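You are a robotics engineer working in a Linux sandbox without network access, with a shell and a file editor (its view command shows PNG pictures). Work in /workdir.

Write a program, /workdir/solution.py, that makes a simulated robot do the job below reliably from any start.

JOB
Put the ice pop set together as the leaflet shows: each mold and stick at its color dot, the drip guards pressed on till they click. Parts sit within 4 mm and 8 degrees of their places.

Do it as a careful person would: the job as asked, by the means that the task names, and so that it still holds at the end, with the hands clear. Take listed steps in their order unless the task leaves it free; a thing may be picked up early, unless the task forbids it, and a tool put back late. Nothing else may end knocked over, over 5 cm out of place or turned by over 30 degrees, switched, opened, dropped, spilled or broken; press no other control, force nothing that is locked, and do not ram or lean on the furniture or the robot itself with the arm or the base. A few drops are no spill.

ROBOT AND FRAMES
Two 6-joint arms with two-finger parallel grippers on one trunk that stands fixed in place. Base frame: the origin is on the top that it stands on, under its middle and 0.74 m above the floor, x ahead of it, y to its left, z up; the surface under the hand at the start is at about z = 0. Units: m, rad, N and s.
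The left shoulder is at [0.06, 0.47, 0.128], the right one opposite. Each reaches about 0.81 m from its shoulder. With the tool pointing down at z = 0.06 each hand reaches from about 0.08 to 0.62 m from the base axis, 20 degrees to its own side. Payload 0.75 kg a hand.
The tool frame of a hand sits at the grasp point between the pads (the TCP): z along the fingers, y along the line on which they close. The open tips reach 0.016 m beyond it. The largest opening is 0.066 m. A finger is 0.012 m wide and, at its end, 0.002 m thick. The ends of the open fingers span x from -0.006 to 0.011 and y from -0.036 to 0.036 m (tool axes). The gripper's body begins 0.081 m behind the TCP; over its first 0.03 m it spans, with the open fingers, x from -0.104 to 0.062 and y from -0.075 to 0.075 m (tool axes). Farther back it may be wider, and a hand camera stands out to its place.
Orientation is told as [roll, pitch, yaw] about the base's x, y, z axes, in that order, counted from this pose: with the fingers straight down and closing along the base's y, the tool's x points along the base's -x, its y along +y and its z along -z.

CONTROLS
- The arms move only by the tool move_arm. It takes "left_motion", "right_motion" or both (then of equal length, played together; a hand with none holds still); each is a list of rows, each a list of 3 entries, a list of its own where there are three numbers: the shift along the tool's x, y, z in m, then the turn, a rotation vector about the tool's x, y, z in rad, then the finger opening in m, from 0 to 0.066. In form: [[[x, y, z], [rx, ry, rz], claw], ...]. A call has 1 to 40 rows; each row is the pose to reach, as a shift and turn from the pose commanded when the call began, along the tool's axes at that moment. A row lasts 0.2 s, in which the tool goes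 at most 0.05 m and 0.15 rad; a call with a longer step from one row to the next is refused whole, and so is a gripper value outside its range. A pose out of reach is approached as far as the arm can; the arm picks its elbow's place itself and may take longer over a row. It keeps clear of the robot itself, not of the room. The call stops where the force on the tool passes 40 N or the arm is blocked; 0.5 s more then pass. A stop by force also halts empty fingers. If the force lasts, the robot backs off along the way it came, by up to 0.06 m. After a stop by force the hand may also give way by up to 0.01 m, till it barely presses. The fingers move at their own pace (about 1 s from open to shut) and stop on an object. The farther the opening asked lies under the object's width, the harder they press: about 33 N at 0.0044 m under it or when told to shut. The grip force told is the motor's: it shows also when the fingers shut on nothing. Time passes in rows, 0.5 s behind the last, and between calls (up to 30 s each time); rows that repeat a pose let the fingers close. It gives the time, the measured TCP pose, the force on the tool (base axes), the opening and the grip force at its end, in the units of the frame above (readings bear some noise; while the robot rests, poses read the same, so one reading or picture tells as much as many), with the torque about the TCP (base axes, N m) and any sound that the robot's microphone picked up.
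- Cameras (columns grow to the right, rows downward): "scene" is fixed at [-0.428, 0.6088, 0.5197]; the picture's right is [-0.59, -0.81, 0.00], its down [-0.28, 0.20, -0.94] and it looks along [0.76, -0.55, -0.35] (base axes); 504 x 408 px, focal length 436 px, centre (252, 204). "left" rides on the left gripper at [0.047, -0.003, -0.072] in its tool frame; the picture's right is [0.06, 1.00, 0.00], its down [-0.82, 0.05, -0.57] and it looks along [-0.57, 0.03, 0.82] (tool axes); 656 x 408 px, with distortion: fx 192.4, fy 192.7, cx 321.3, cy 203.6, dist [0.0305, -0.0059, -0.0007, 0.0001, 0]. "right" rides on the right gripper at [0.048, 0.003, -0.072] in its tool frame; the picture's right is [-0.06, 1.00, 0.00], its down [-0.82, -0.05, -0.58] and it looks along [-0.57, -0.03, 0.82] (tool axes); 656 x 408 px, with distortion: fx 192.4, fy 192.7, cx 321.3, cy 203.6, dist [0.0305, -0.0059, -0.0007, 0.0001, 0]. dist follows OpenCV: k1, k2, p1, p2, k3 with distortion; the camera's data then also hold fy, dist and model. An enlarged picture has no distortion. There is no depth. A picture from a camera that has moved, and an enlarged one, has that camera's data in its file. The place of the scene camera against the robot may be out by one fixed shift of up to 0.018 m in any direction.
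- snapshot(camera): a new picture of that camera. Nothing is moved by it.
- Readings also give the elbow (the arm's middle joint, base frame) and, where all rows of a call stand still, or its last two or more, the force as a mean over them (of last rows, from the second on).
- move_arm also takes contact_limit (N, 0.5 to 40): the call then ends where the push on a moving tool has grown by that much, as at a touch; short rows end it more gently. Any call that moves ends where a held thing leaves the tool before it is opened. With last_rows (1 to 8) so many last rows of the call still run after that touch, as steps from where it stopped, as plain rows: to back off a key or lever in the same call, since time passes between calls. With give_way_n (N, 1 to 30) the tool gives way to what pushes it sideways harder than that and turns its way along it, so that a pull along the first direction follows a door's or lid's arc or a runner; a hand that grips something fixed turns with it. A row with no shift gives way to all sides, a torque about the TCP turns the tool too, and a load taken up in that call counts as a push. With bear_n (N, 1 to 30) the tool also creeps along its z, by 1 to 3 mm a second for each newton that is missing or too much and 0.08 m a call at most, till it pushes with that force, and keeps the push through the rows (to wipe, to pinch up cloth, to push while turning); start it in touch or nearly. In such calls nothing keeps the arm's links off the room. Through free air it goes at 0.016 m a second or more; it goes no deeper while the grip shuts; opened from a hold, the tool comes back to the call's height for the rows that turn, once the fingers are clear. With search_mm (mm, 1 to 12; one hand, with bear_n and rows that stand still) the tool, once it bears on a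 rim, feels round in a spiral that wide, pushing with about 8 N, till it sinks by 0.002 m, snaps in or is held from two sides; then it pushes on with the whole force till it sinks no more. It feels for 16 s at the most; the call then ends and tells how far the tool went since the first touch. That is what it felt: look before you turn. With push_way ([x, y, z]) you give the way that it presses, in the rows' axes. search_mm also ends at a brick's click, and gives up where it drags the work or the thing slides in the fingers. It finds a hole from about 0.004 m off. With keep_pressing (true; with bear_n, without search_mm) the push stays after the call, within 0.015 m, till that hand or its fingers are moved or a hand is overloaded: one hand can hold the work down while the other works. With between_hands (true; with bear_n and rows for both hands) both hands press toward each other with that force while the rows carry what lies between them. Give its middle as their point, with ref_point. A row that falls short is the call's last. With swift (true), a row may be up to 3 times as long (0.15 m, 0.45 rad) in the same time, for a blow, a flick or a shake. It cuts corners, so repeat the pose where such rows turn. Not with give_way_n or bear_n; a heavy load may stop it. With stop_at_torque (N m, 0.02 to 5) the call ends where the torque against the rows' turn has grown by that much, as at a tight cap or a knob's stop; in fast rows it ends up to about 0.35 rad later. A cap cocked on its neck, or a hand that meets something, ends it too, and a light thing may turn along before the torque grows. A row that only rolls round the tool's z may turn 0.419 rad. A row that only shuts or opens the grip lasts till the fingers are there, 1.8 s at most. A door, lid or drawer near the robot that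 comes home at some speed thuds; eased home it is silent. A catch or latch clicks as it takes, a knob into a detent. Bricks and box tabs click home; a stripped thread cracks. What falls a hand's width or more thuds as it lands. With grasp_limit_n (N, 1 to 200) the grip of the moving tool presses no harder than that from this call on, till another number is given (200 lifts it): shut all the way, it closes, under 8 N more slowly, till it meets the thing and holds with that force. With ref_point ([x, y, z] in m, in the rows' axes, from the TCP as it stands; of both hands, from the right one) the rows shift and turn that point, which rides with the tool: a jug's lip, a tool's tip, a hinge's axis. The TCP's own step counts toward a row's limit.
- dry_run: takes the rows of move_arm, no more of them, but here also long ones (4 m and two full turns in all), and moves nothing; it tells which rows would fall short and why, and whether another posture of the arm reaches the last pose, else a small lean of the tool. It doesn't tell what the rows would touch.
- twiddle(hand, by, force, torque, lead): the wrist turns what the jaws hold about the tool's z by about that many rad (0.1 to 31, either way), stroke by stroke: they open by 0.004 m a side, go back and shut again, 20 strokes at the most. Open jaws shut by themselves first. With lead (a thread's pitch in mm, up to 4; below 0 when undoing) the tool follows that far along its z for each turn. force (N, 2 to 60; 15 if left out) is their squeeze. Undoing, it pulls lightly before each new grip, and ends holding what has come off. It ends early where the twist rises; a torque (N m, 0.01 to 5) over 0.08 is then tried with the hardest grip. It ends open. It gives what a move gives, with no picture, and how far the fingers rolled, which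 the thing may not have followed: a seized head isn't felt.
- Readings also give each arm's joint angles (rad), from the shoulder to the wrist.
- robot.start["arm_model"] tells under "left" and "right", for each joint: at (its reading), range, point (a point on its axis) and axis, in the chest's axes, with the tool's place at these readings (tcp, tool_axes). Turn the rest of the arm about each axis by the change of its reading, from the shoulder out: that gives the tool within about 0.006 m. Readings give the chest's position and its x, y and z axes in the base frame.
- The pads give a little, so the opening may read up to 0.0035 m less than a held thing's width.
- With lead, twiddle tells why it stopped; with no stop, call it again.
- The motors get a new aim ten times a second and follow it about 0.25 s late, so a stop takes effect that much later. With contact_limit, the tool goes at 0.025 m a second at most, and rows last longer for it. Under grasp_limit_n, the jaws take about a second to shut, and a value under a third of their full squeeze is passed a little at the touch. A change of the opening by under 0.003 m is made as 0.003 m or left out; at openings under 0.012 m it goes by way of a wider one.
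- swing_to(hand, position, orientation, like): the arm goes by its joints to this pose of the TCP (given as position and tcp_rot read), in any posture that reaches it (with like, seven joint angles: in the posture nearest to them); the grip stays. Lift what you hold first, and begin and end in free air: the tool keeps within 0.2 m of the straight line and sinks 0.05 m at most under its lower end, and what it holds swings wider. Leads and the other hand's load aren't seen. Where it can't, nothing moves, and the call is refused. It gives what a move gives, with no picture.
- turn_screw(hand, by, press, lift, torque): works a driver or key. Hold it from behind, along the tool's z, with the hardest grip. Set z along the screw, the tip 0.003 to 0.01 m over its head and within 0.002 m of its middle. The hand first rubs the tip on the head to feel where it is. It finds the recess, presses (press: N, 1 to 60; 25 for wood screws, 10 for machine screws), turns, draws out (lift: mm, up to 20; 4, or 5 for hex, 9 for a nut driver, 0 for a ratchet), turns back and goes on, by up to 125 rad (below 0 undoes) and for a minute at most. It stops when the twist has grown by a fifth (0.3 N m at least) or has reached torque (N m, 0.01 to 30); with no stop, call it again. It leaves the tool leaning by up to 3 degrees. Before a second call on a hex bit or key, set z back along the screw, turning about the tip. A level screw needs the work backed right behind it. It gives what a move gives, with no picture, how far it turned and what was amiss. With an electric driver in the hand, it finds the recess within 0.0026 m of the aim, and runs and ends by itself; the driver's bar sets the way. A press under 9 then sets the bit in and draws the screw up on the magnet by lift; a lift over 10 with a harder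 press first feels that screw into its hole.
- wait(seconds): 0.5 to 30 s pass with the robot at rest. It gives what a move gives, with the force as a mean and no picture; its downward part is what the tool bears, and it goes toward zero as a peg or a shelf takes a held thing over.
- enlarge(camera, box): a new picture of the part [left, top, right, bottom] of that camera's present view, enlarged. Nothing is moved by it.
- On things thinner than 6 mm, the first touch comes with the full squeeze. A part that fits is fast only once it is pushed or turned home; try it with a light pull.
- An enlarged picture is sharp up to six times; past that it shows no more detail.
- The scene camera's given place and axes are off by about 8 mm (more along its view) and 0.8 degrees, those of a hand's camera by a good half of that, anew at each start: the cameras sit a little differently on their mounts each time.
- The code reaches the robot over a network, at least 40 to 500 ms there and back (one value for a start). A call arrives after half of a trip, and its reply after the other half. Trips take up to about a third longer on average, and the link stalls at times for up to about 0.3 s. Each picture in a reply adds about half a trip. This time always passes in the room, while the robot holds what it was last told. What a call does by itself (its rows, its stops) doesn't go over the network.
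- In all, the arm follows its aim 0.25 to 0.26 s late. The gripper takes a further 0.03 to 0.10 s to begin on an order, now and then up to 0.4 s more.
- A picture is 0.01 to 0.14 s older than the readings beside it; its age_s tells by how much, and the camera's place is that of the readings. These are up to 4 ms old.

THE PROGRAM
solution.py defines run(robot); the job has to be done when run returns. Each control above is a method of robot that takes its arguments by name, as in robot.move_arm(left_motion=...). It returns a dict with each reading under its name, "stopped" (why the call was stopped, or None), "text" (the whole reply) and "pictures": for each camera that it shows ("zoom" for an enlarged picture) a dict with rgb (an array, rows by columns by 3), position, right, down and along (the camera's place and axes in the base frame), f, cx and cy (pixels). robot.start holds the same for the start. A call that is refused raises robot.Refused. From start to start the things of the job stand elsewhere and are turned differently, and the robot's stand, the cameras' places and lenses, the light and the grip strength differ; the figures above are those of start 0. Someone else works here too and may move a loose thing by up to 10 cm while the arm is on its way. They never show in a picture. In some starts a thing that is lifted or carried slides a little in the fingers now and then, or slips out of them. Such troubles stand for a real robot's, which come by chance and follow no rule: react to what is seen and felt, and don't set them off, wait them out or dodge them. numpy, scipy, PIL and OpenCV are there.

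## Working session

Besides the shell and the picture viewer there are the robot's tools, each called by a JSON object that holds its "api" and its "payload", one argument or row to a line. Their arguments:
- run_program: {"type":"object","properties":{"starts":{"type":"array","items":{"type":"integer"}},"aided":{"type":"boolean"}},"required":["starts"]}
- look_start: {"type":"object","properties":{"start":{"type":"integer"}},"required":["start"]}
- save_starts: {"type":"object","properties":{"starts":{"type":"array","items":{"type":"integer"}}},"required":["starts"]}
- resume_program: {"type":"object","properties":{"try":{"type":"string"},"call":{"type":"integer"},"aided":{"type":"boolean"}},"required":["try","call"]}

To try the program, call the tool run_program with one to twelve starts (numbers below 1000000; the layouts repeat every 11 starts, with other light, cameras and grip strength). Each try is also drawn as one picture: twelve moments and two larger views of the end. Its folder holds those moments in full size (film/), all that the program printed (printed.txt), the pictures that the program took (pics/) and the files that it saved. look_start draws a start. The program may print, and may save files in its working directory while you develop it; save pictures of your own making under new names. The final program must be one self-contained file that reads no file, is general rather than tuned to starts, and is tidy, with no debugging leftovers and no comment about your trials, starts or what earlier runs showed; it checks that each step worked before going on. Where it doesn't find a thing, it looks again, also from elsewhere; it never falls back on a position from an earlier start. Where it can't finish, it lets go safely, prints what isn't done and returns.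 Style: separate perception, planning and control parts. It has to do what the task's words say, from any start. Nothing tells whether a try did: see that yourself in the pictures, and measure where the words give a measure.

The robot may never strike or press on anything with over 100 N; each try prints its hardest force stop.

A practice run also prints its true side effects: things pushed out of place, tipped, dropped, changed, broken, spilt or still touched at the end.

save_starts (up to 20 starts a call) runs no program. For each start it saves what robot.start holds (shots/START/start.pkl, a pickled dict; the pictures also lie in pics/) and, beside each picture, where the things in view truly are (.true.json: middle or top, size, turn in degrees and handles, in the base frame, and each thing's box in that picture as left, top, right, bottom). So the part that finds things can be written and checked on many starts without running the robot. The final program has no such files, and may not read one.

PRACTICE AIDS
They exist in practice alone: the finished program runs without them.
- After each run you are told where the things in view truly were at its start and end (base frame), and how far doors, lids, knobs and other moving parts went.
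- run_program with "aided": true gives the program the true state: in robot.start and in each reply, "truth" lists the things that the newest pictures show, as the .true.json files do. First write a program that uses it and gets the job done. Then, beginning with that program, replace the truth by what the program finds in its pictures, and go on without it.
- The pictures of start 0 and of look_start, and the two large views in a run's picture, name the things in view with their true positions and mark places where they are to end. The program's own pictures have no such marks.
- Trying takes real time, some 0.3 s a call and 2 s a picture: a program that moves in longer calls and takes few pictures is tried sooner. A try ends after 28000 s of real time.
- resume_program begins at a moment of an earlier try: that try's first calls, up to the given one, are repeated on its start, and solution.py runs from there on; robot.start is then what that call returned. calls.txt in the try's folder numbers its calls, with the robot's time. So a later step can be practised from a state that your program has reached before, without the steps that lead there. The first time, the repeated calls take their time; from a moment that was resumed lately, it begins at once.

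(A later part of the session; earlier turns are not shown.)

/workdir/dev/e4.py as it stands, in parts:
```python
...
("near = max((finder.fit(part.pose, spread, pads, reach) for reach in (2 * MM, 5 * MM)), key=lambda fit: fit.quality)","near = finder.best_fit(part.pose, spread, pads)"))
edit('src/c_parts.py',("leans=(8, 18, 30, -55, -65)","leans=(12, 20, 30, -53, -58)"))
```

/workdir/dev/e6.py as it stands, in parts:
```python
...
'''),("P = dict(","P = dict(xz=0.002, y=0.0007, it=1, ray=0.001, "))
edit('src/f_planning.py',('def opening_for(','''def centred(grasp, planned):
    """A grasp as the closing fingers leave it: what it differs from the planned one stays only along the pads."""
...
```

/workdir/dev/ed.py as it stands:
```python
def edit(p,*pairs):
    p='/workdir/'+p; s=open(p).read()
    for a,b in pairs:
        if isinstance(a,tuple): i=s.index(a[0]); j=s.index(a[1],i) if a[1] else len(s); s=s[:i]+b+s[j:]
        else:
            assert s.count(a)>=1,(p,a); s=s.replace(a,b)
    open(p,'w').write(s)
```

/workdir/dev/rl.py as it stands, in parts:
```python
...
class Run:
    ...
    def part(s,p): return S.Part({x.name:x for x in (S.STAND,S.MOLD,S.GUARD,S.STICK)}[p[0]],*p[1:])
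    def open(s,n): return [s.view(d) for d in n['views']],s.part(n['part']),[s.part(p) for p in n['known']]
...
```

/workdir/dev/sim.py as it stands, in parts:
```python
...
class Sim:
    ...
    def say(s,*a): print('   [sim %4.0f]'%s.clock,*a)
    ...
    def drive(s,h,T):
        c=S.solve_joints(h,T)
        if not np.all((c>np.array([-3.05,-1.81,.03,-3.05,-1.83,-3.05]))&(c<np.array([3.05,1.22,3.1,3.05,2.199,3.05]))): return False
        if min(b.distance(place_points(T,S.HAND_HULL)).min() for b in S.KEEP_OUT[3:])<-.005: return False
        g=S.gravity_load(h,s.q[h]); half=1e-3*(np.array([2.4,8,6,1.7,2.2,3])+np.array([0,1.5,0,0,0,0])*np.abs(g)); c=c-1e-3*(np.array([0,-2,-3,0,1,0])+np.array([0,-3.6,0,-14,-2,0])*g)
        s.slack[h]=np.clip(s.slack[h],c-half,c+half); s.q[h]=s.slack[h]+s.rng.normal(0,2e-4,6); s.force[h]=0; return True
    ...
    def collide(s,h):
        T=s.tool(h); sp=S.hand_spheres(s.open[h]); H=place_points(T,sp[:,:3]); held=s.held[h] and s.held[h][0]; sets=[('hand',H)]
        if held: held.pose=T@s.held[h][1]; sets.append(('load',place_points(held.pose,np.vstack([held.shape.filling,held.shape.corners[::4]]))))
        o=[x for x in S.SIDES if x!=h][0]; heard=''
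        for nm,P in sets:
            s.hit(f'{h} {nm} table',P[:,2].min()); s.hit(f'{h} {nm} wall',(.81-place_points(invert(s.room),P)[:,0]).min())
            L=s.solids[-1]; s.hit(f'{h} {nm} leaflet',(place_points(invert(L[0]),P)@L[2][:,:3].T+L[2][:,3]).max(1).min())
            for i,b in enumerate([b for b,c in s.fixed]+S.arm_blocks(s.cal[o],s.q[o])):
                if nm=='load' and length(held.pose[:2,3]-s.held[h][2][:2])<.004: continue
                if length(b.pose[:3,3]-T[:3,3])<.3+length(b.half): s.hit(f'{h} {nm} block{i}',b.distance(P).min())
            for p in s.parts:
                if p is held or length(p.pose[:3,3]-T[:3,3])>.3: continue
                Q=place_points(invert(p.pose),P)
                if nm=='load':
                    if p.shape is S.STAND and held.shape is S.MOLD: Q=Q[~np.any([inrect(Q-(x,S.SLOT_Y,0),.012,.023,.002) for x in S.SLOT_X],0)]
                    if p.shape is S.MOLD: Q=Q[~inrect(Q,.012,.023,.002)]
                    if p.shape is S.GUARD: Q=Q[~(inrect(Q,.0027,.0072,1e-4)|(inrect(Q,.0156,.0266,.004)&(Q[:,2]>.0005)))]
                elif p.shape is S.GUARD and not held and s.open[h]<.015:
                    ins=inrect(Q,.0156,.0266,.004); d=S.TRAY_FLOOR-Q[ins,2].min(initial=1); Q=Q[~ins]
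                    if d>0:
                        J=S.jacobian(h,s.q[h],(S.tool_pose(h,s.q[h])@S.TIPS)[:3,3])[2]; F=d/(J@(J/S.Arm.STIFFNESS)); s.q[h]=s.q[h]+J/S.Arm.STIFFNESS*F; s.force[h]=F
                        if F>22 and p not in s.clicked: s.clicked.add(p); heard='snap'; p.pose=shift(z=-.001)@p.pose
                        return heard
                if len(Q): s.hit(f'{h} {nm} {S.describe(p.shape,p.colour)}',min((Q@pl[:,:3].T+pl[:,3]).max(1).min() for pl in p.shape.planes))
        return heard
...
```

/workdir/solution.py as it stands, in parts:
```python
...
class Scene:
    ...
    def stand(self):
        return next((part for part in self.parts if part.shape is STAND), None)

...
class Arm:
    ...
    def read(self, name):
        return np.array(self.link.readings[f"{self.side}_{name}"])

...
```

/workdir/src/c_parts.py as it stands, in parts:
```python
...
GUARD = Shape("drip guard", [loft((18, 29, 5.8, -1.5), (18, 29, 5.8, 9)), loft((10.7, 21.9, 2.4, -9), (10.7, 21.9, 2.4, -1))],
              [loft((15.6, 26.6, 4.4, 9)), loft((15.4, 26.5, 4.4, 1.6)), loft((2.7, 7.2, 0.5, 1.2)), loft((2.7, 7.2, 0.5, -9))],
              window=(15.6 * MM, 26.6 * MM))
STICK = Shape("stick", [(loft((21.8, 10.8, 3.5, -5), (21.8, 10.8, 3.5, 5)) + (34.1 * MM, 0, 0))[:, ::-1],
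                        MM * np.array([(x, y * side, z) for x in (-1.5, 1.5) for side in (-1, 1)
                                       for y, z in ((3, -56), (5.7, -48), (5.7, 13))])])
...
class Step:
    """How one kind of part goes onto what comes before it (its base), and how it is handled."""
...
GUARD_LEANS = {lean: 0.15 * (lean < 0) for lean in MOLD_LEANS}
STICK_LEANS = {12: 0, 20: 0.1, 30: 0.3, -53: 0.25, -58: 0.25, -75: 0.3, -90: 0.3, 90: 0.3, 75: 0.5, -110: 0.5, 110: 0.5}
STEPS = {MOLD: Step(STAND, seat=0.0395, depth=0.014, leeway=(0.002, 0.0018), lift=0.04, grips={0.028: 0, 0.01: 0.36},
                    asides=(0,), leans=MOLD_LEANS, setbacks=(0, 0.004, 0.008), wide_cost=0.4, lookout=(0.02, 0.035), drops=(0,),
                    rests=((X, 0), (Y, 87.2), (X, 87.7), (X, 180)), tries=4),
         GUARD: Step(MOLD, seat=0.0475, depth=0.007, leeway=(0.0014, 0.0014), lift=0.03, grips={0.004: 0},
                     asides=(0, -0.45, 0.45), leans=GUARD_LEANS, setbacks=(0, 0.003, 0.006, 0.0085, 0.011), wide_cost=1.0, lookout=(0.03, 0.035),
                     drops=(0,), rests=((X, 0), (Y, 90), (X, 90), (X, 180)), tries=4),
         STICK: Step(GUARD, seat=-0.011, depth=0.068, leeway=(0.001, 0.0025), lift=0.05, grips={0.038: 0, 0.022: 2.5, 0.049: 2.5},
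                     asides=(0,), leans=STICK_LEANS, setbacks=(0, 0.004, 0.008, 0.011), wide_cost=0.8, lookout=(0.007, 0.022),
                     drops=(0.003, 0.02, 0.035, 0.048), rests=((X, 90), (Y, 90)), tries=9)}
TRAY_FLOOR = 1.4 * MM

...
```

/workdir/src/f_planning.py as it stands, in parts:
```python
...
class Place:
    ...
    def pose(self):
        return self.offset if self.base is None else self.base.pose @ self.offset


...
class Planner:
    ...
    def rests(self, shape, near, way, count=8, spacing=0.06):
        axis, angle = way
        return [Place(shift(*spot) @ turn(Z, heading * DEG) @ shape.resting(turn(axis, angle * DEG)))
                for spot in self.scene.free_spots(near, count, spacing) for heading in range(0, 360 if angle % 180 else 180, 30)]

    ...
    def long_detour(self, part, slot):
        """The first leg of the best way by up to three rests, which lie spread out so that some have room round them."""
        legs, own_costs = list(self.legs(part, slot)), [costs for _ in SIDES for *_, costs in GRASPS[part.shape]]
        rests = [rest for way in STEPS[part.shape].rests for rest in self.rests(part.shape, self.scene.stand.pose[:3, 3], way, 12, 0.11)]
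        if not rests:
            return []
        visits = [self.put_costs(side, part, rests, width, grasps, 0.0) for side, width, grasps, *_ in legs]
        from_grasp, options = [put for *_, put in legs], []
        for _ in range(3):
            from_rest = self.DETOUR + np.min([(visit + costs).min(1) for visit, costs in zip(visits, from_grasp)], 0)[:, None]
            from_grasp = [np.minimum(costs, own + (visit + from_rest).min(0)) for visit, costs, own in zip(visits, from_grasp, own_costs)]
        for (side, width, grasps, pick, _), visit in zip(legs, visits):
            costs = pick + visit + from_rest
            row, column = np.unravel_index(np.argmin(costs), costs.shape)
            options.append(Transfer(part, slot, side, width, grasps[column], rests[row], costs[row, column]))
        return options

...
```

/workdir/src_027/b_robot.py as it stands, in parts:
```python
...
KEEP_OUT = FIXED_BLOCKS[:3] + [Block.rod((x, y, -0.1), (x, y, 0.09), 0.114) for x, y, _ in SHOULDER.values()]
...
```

```bash
cd /workdir; python build.py; cd dev; python - <<'E'
from ed import edit
edit('dev/sim.py',("if not np.all((c>np.array([-3.05,-1.81,.03,-3.05,-1.83,-3.05]))&(c<np.array([3.05,1.22,3.1,3.05,2.199,3.05]))): return False","if not np.all((c>np.array([-3.05,-1.81,.03,-3.05,-1.83,-3.05]))&(c<np.array([3.05,1.22,3.1,3.05,2.199,3.05]))): s.say('limit',c,s.q[h]); return False"),
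("for b in S.KEEP_OUT[3:])<-.005: return False","for b in S.KEEP_OUT[3:])<-.005: s.say('keepout',T[:3,3]); return False"))
E
export OMP_NUM_THREADS=1 OPENBLAS_NUM_THREADS=1; timeout 500 python sim.py 2 slip=0.012 seed=1 > out/sl2.txt 2>&1; grep -n -E "limit|keepout|RESULT" out/sl2.txt | head; cat ../src/b_robot.py
```

```text
2370 lines
305:RESULT good 11/12 clock 1593 pics 170 calls 459 hits {'left load table': np.float64(-0.4), 'right load table': np.float64(-1.5)} real 303 s (sim 30)
# ---------------------------------------------------------------------------------------------------------------------
# Models: the robot
# ---------------------------------------------------------------------------------------------------------------------

SIDES = ("left", "right")
SHOULDER = {"left": np.array([0.06, 0.47, 0.128]), "right": np.array([0.06, -0.47, 0.128])}
JOINT_SIGNS = {"left": np.array([-1, 1, 1, -1, 1, -1]), "right": np.ones(6)}
JOINT_AXES = (Z, Y, Y, X, Y, X)
JOINT_LOW = np.array([-2.9, -1.72, 0.45, -1.9, 0.3, -2.97])
JOINT_HIGH = np.array([2.9, 1.17, 2.9, 1.9, 2.14, 2.97])
UPPER_ARM, FOREARM, HAND = (0.06, 0.0, 0.3), 0.3, 0.2
POINTING_DOWN = turn(Y, np.pi)
WIDEST = 0.066

# Cross sections of a finger from its tip back: z, least and greatest x, inner and outer face beyond the jaw's line.
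FINGER_SECTIONS = MM * np.array([(16, -3, 10, 0, 2), (0, -9, 15, 1.5, 10), (-20, -17, 21, 4, 21),
                                 (-45, -27, 29, 7, 30), (-75, -19, 20, 8, 30)])
# The rest of the hand as boxes (x from, to, y from, to, z from, to): rail, camera, motor, bracket, wrist.
HAND_BOXES = MM * np.array([(-22, 22, -77, 77, -99, -76), (25, 62, -16, 16, -95, -70), (-40, 28, -30, 30, -135, -95),
                            (-118, -40, -26, 26, -138, -95), (-32, 32, -38, 38, -222, -135)])
FIXED_BLOCKS = [Block.rod((0, 0, 0), (0, 0, 0.046), 0.049), Block.rod((0, 0, 0), (0, 0, 0.1), 0.041),
                Block.rod((0, 0, 0.09), (-0.26, 0, 0.8), 0.024)]
for _x, _y, _z in SHOULDER.values():
    FIXED_BLOCKS += [Block.rod((_x, _y, 0), (_x, _y, height), radius) for height, radius in ((0.012, 0.108), (0.08, 0.074), (0.17, 0.062))]
    FIXED_BLOCKS += [Block(shift(_x - 0.14, _y, 0.03), (0.07, 0.06, 0.03))]
# The robot itself keeps its hands, as if they were wide open, this far from its feet.
KEEP_OUT = FIXED_BLOCKS[:3] + [Block.rod((x, y, -0.1), (x, y, 0.09), 0.114) for x, y, _ in SHOULDER.values()]


def link_poses(side, joints):
    """The poses of the six joints and, last, of the tool."""
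    joints = np.asarray(joints, float) - [0, 0, np.pi / 2, 0, 0, 0]
    steps = [shift(*SHOULDER[side]), np.eye(4), shift(*UPPER_ARM), shift(FOREARM), np.eye(4), np.eye(4)]
    poses = [np.eye(4)]
    for index, (step, axis) in enumerate(zip(steps, JOINT_AXES)):
        poses.append(poses[-1] @ step @ turn(axis, joints[..., index]))
    return poses[1:] + [poses[-1] @ shift(HAND) @ turn(Y, np.pi / 2)]


def tool_pose(side, joints):
    return link_poses(side, joints)[-1]


def solve_joints(side, pose):
    """The elbow-up joint angles for a tool pose; not a number where it is out of reach."""
    wrist = pose[..., :3, 3] - HAND * pose[..., :3, Z] - SHOULDER[side]
    upper, reach = length(UPPER_ARM), length(wrist)
    with np.errstate(invalid="ignore"):
        at_shoulder = np.arccos((upper ** 2 + reach ** 2 - FOREARM ** 2) / (2 * upper * reach))
        at_elbow = np.arccos((upper ** 2 + FOREARM ** 2 - reach ** 2) / (2 * upper * FOREARM))
    waist = np.arctan2(wrist[..., Y], wrist[..., X])
    upper_rise = np.arctan2(wrist[..., Z], length(wrist[..., :2])) + at_shoulder
    forearm_dip = np.pi - at_elbow - upper_rise
    shoulder = np.arctan2(UPPER_ARM[Z], UPPER_ARM[X]) - upper_rise
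    rest = invert(turn(Z, waist) @ turn(Y, forearm_dip)) @ pose @ turn(Y, -np.pi / 2)
    return np.stack([waist, shoulder, forearm_dip + np.pi / 2 - shoulder, np.arctan2(rest[..., 1, 0], -rest[..., 2, 0]),
                     np.arccos(np.clip(rest[..., 0, 0], -1, 1)), np.arctan2(rest[..., 0, 1], rest[..., 0, 2])], -1)


def joint_room(joints):
    """How far the joints are from a limit, or from putting the wrist over the waist; below zero where out of reach."""
    shoulder, elbow = joints[..., 1], joints[..., 2]
    ahead = UPPER_ARM[X] * np.cos(shoulder) + UPPER_ARM[Z] * np.sin(shoulder) + FOREARM * np.sin(shoulder + elbow)
    return np.nan_to_num(np.minimum(np.minimum(joints - JOINT_LOW, JOINT_HIGH - joints).min(-1), 5 * ahead - 0.3), nan=-1.0)


def jacobian(side, joints, point=None):
    """Shift of a point on the tool and turn of the tool (rows) for a turn of each joint (columns)."""
    *poses, tool = link_poses(side, joints)
    point = tool[..., :3, 3] if point is None else point
    return np.stack([np.concatenate([np.cross(pose[..., :3, axis], point - pose[..., :3, 3]), pose[..., :3, axis]], -1)
                     for pose, axis in zip(poses, JOINT_AXES)], -1)


def gravity_load(side, joints):
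    """Roughly the torque of the arm's weight on each joint."""
    poses = link_poses(side, joints)
    masses = [(1, 0.8, (0.04, 0, 0.2)), (2, 0.73, (0.19, 0, 0)), (4, 0.11, (0.046, 0, 0)), (5, 0.5, (0.11, 0, 0.01))]
    load = np.zeros(np.shape(joints))
    for link, mass, centre in masses:
        point = place_points(poses[link], np.array([centre]))[..., 0, :]
        load[..., :link + 1] -= 9.81 * mass * jacobian(side, joints, point)[..., Z, :link + 1]
    return load


def finger_corners(opening, sign, sections=FINGER_SECTIONS):
    return np.array([(x, sign * (opening / 2 + y), z) for z, *rest in sections for x in rest[:2] for y in rest[2:]])


def box_surface(box, spacing):
    axes = [np.linspace(low, high, int(np.ceil((high - low) / spacing)) + 1) for low, high in np.reshape(box, (3, 2))]
    points = np.stack(combinations(*axes), -1)
    return points[np.isclose(points[..., None], np.reshape(box, (3, 2))).any((1, 2))]


def hand_spheres(opening):
    """Spheres (x, y, z, radius) that cover the hand with the margin that it needs."""
    spheres = []
    for z in MM * np.array([16, 12, 7, 0, -8, -17, -27, -38, -50, -62, -74]):
        low, high, inner, outer = [np.interp(-z, -FINGER_SECTIONS[:, 0], column) for column in FINGER_SECTIONS.T[1:]]
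        spheres += [(x, sign * (opening / 2 + y), z, 1.2 * MM + 0.04 * (0.016 - z)) for sign in (-1, 1)
                    for x in np.linspace(low, high, 3 if z > -0.01 else 4) for y in (inner, outer)]
    spheres += [(*point, 7 * MM) for point in BODY_POINTS]
    return np.array(spheres)


BODY_POINTS = np.vstack([box_surface(box, spacing) for box, spacing in zip(HAND_BOXES, (0.023, 0.02, 0.04, 0.027, 0.045))])
```

```bash
cd /workdir; grep -n -B12 -A3 "did not click" dev/out/sl3.txt | cut -c1-200 | head -70
```

```text
180-1094   refit stand q0.92 f0.95 a0.33 c1.00 n90 d 0.2 -0.1 0.1 deg 0.0 0.0 -0.0 
181-1094   refit orange mold q0.87 f0.75 a0.00 c1.00 n18 d -0.2 0.6 0.0 deg -0.0 -0.0 -0.0 
182-1104   in hand q0.97 f0.99 a0.77 c1.00 n311 d -0.0 -0.0 0.0 deg -0.0 0.0 0.0 
183-1104   refit stand q0.95 f0.92 a0.22 c1.00 n51 d 0.2 0.1 0.1 deg -0.0 0.1 0.0 
184-1104   refit orange mold q0.58 f0.75 a0.00 c1.00 n0 d 0.0 0.0 0.0 deg 0.0 0.0 0.0 
185-1110   in hand q0.97 f0.93 a0.26 c1.00 n311 d 0.0 0.0 -0.0 deg 0.0 0.1 -0.0 
186-   [sim 1110] seated drip guard [ 0.1 -0.6 -0.8] tilt 0.4
187-1116   refit stand q0.90 f0.89 a0.39 c1.00 n142 d -0.3 -0.0 0.1 deg -0.0 -0.0 -0.0 
188-1116   refit drip guard q0.95 f0.99 a0.67 c1.00 n192 d -0.2 -0.0 0.5 deg 0.0 -0.0 0.0 
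189-1126   refit stand q0.80 f0.95 a0.36 c1.00 n155 d -1.6 -0.6 -0.3 deg 0.1 -0.2 -0.1 
190-1126   refit drip guard q0.92 f0.99 a0.57 c1.00 n208 d -1.4 -0.3 0.1 deg -0.0 0.0 -0.1 
191-1159   press right False force [  0.    0.  275.2] 
192:Trouble: the guard did not click.
193-1178   refit stand q0.94 f0.95 a0.36 c1.00 n105 d 1.7 0.4 0.1 deg -0.0 0.0 0.0 
194-1178   refit drip guard q0.91 f0.99 a0.65 c1.00 n121 d 1.5 0.3 0.4 deg 0.0 -0.0 0.1 
195-1188   press right True force [ 0.     0.    26.143] 
--
207-1261   refit stand q0.96 f0.95 a0.33 c1.00 n94 d -0.1 -0.1 0.3 deg -0.0 -0.0 0.0 
208-1261   refit green mold q0.98 f0.99 a0.73 c1.00 n128 d 0.0 0.0 -0.4 deg 0.1 -0.0 0.1 
209-1271   in hand q0.95 f0.99 a0.42 c1.00 n235 d -0.0 0.1 0.0 deg 0.0 0.0 0.0 
210-1271   refit stand q0.89 f0.93 a0.52 c1.00 n187 d 0.0 0.0 0.1 deg 0.1 -0.0 0.0 
211-1271   refit green mold q0.79 f0.94 a0.60 c1.00 n39 d 0.0 0.1 -0.1 deg 0.1 0.0 -0.2 
212-1278   in hand q0.95 f0.98 a0.47 c1.00 n235 d 0.0 -0.0 -0.0 deg -0.0 0.0 0.0 
213-   [sim 1278] seated drip guard [-0.1  0.3 -0.7] tilt 0.2
214-1284   refit stand q0.89 f0.95 a0.61 c1.00 n303 d -0.1 0.0 0.1 deg 0.1 -0.0 0.0 
215-1284   refit drip guard q0.92 f0.99 a0.49 c1.00 n173 d -0.0 -0.2 0.4 deg 0.0 -0.0 -0.0 
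216-1291   refit stand q0.93 f0.95 a0.36 c1.00 n119 d 0.1 0.0 0.2 deg 0.0 0.0 -0.0 
217-1291   refit drip guard q0.93 f0.99 a0.61 c1.00 n139 d 0.2 0.1 0.5 deg 0.0 -0.0 0.0 
218-1305   press left False force [ 0.     0.    35.147] 
219:Trouble: the guard did not click.
220-1315   refit stand q0.58 f0.75 a0.00 c1.00 n0 d 0.0 0.0 0.0 deg 0.0 0.0 0.0 
221-1315   refit drip guard q0.58 f0.75 a0.00 c1.00 n0 d 0.0 0.0 0.0 deg 0.0 0.0 0.0 
222-1349   press left False force [  0.      0.    260.988] 
223:Trouble: the guard did not click.
224-1365   refit stand q0.96 f0.91 a0.38 c1.00 n122 d -0.0 -0.1 0.2 deg -0.0 0.0 0.1 
225-1365   refit drip guard q0.93 f0.99 a0.60 c1.00 n137 d -0.0 -0.0 0.5 deg 0.0 -0.0 -0.1 
226-1380   press left False force [ 0.     0.    35.367] 
227:Trouble: the guard did not click.
228-1383 plan drip guard slot 3 right w36 grasp-tilt 180 cost 8.2 via 55 -185 9 (28.7s)
229-1397   refit drip guard q0.56 f0.99 a0.77 c1.00 n74 d -0.0 0.1 -0.2 deg -0.0 -0.5 -0.2 
230-   [sim 1403] right grips drip guard [ 0.228 -0.133  0.008] w 35 off 0.0 lean 0
--
248-1512   refit stand q0.94 f0.82 a0.17 c1.00 n53 d -0.1 0.3 0.1 deg -0.0 0.0 -0.1 
249-1512   refit blue mold q0.78 f0.75 a0.00 c1.00 n7 d 0.2 -1.0 0.0 deg -0.0 -0.0 0.1 
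250-1522   in hand q0.97 f0.99 a0.71 c1.00 n258 d -0.0 0.1 0.1 deg -0.0 -0.0 -0.0 
251-1522   refit stand q0.74 f0.90 a0.17 c1.00 n33 d 0.1 -0.4 -0.0 deg 0.0 -0.0 0.1 
252-1522   refit blue mold q0.68 f0.85 a0.31 c1.00 n14 d 0.1 -1.1 0.0 deg -0.0 0.0 0.1 
253-1528   in hand q0.97 f0.98 a0.60 c1.00 n258 d 0.0 -0.0 0.0 deg 0.0 -0.0 -0.0 
254-   [sim 1528] seated drip guard [-0.4  0.3 -0.5] tilt 0.2
255-1534   refit stand q0.86 f0.92 a0.40 c1.00 n92 d -0.0 0.1 0.1 deg -0.0 0.0 0.0 
256-1534   refit drip guard q0.95 f0.99 a0.61 c1.00 n180 d 0.1 -0.2 0.4 deg 0.0 -0.0 -0.1 
257-1544   refit stand q0.88 f0.97 a0.47 c1.00 n155 d 0.0 -0.2 0.3 deg 0.0 -0.1 0.0 
258-1544   refit drip guard q0.95 f0.99 a0.42 c1.00 n132 d -0.0 -0.0 0.3 deg -0.0 0.0 0.1 
259-1558   press right False force [ 0.     0.    36.241] 
260:Trouble: the guard did not click.
261-1566   refit stand q0.89 f0.97 a0.47 c1.00 n154 d 0.0 -0.1 0.1 deg 0.0 -0.1 -0.0 
262-1566   refit drip guard q0.94 f0.99 a0.42 c1.00 n131 d -0.1 -0.0 0.3 deg -0.0 0.0 -0.2 
263-1580   press right False force [ 0.     0.    36.259] 
264:Trouble: the guard did not click.
265-1590   refit stand q0.96 f0.96 a0.38 c1.00 n117 d -0.2 -0.1 0.1 deg -0.0 -0.1 0.1 
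266-1590   refit drip guard q0.95 f0.99 a0.58 c1.00 n130 d 0.1 0.1 0.5 deg 0.0 -0.0 0.1 
267-1605   press right False force [ 0.     0.    36.035] 
268:Trouble: the guard did not click.
269-1608 plan orange stick slot 1 right w10 grasp-tilt 30 cost 1.8  (2.4s)
270-1614   refit orange stick q0.95 f0.87 a0.66 c1.00 n66 d -0.1 -0.6 -0.4 deg 1.3 -0.2 -0.3 
271-   [sim 1620] right grips orange stick [ 0.374 -0.37   0.064] w 10 off 0.2 lean 29
```

```bash
cd /workdir/dev; python - <<'E'
from ed import edit
edit('dev/sim.py',("elif p.shape is S.GUARD and not held and s.open[h]<.015:","elif p.shape is S.GUARD and not held and s.open[h]<.015 and p.pose[2,2]>.9 and p.pose[2,3]>.08:"))
edit('src/f_planning.py',
("""        rests = [rest for way in STEPS[part.shape].rests for rest in self.rests(part.shape, self.scene.stand.pose[:3, 3], way, 12, 0.11)]
""","""        rests = [rest for way in STEPS[part.shape].rests
                 for rest in self.rests(part.shape, self.scene.stand.pose[:3, 3], way, 12, 0.11)]
"""),
("""            from_grasp = [np.minimum(costs, own + (visit + from_rest).min(0)) for visit, costs, own in zip(visits, from_grasp, own_costs)]
""","""            from_grasp = [np.minimum(costs, own + (visit + from_rest).min(0))
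                          for visit, costs, own in zip(visits, from_grasp, own_costs)]
"""))
edit('src/c_parts.py',
("""                     asides=(0, -0.45, 0.45), leans=GUARD_LEANS, setbacks=(0, 0.003, 0.006, 0.0085, 0.011), wide_cost=1.0, lookout=(0.03, 0.035),
                     drops=(0,), rests""","""                     asides=(0, -0.45, 0.45), leans=GUARD_LEANS, setbacks=(0, 0.003, 0.006, 0.0085, 0.011), wide_cost=1.0,
                     lookout=(0.03, 0.035), drops=(0,), rests"""),
("""         STICK: Step(GUARD, seat=-0.011, depth=0.068, leeway=(0.001, 0.0025), lift=0.05, grips={0.038: 0, 0.022: 2.5, 0.049: 2.5},
                     asides=(0,), leans=STICK_LEANS, setbacks=(0, 0.004, 0.008, 0.011), wide_cost=0.8, lookout=(0.007, 0.022),
                     drops=(0.003, 0.02, 0.035, 0.048), rests=((X, 90), (Y, 90)), tries=9)}""",
"""         STICK: Step(GUARD, seat=-0.011, depth=0.068, leeway=(0.001, 0.0025), lift=0.05,
                     grips={0.038: 0, 0.022: 2.5, 0.049: 2.5}, asides=(0,), leans=STICK_LEANS,
                     setbacks=(0, 0.004, 0.008, 0.011), wide_cost=0.8, lookout=(0.007, 0.022),
                     drops=(0.003, 0.02, 0.035, 0.048), rests=((X, 90), (Y, 90)), tries=9)}"""))
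E
cd ..; python build.py; awk 'length>135{print FILENAME": "FNR": "length}' src/*.py; ./mk.sh dev/x_drop.py; python -c "import ast;ast.parse(open('solution.py').read())"
```

```text
2373 lines
src/b_robot.py: 24: 139
src/d_perception.py: 412: 136
2373 lines
```

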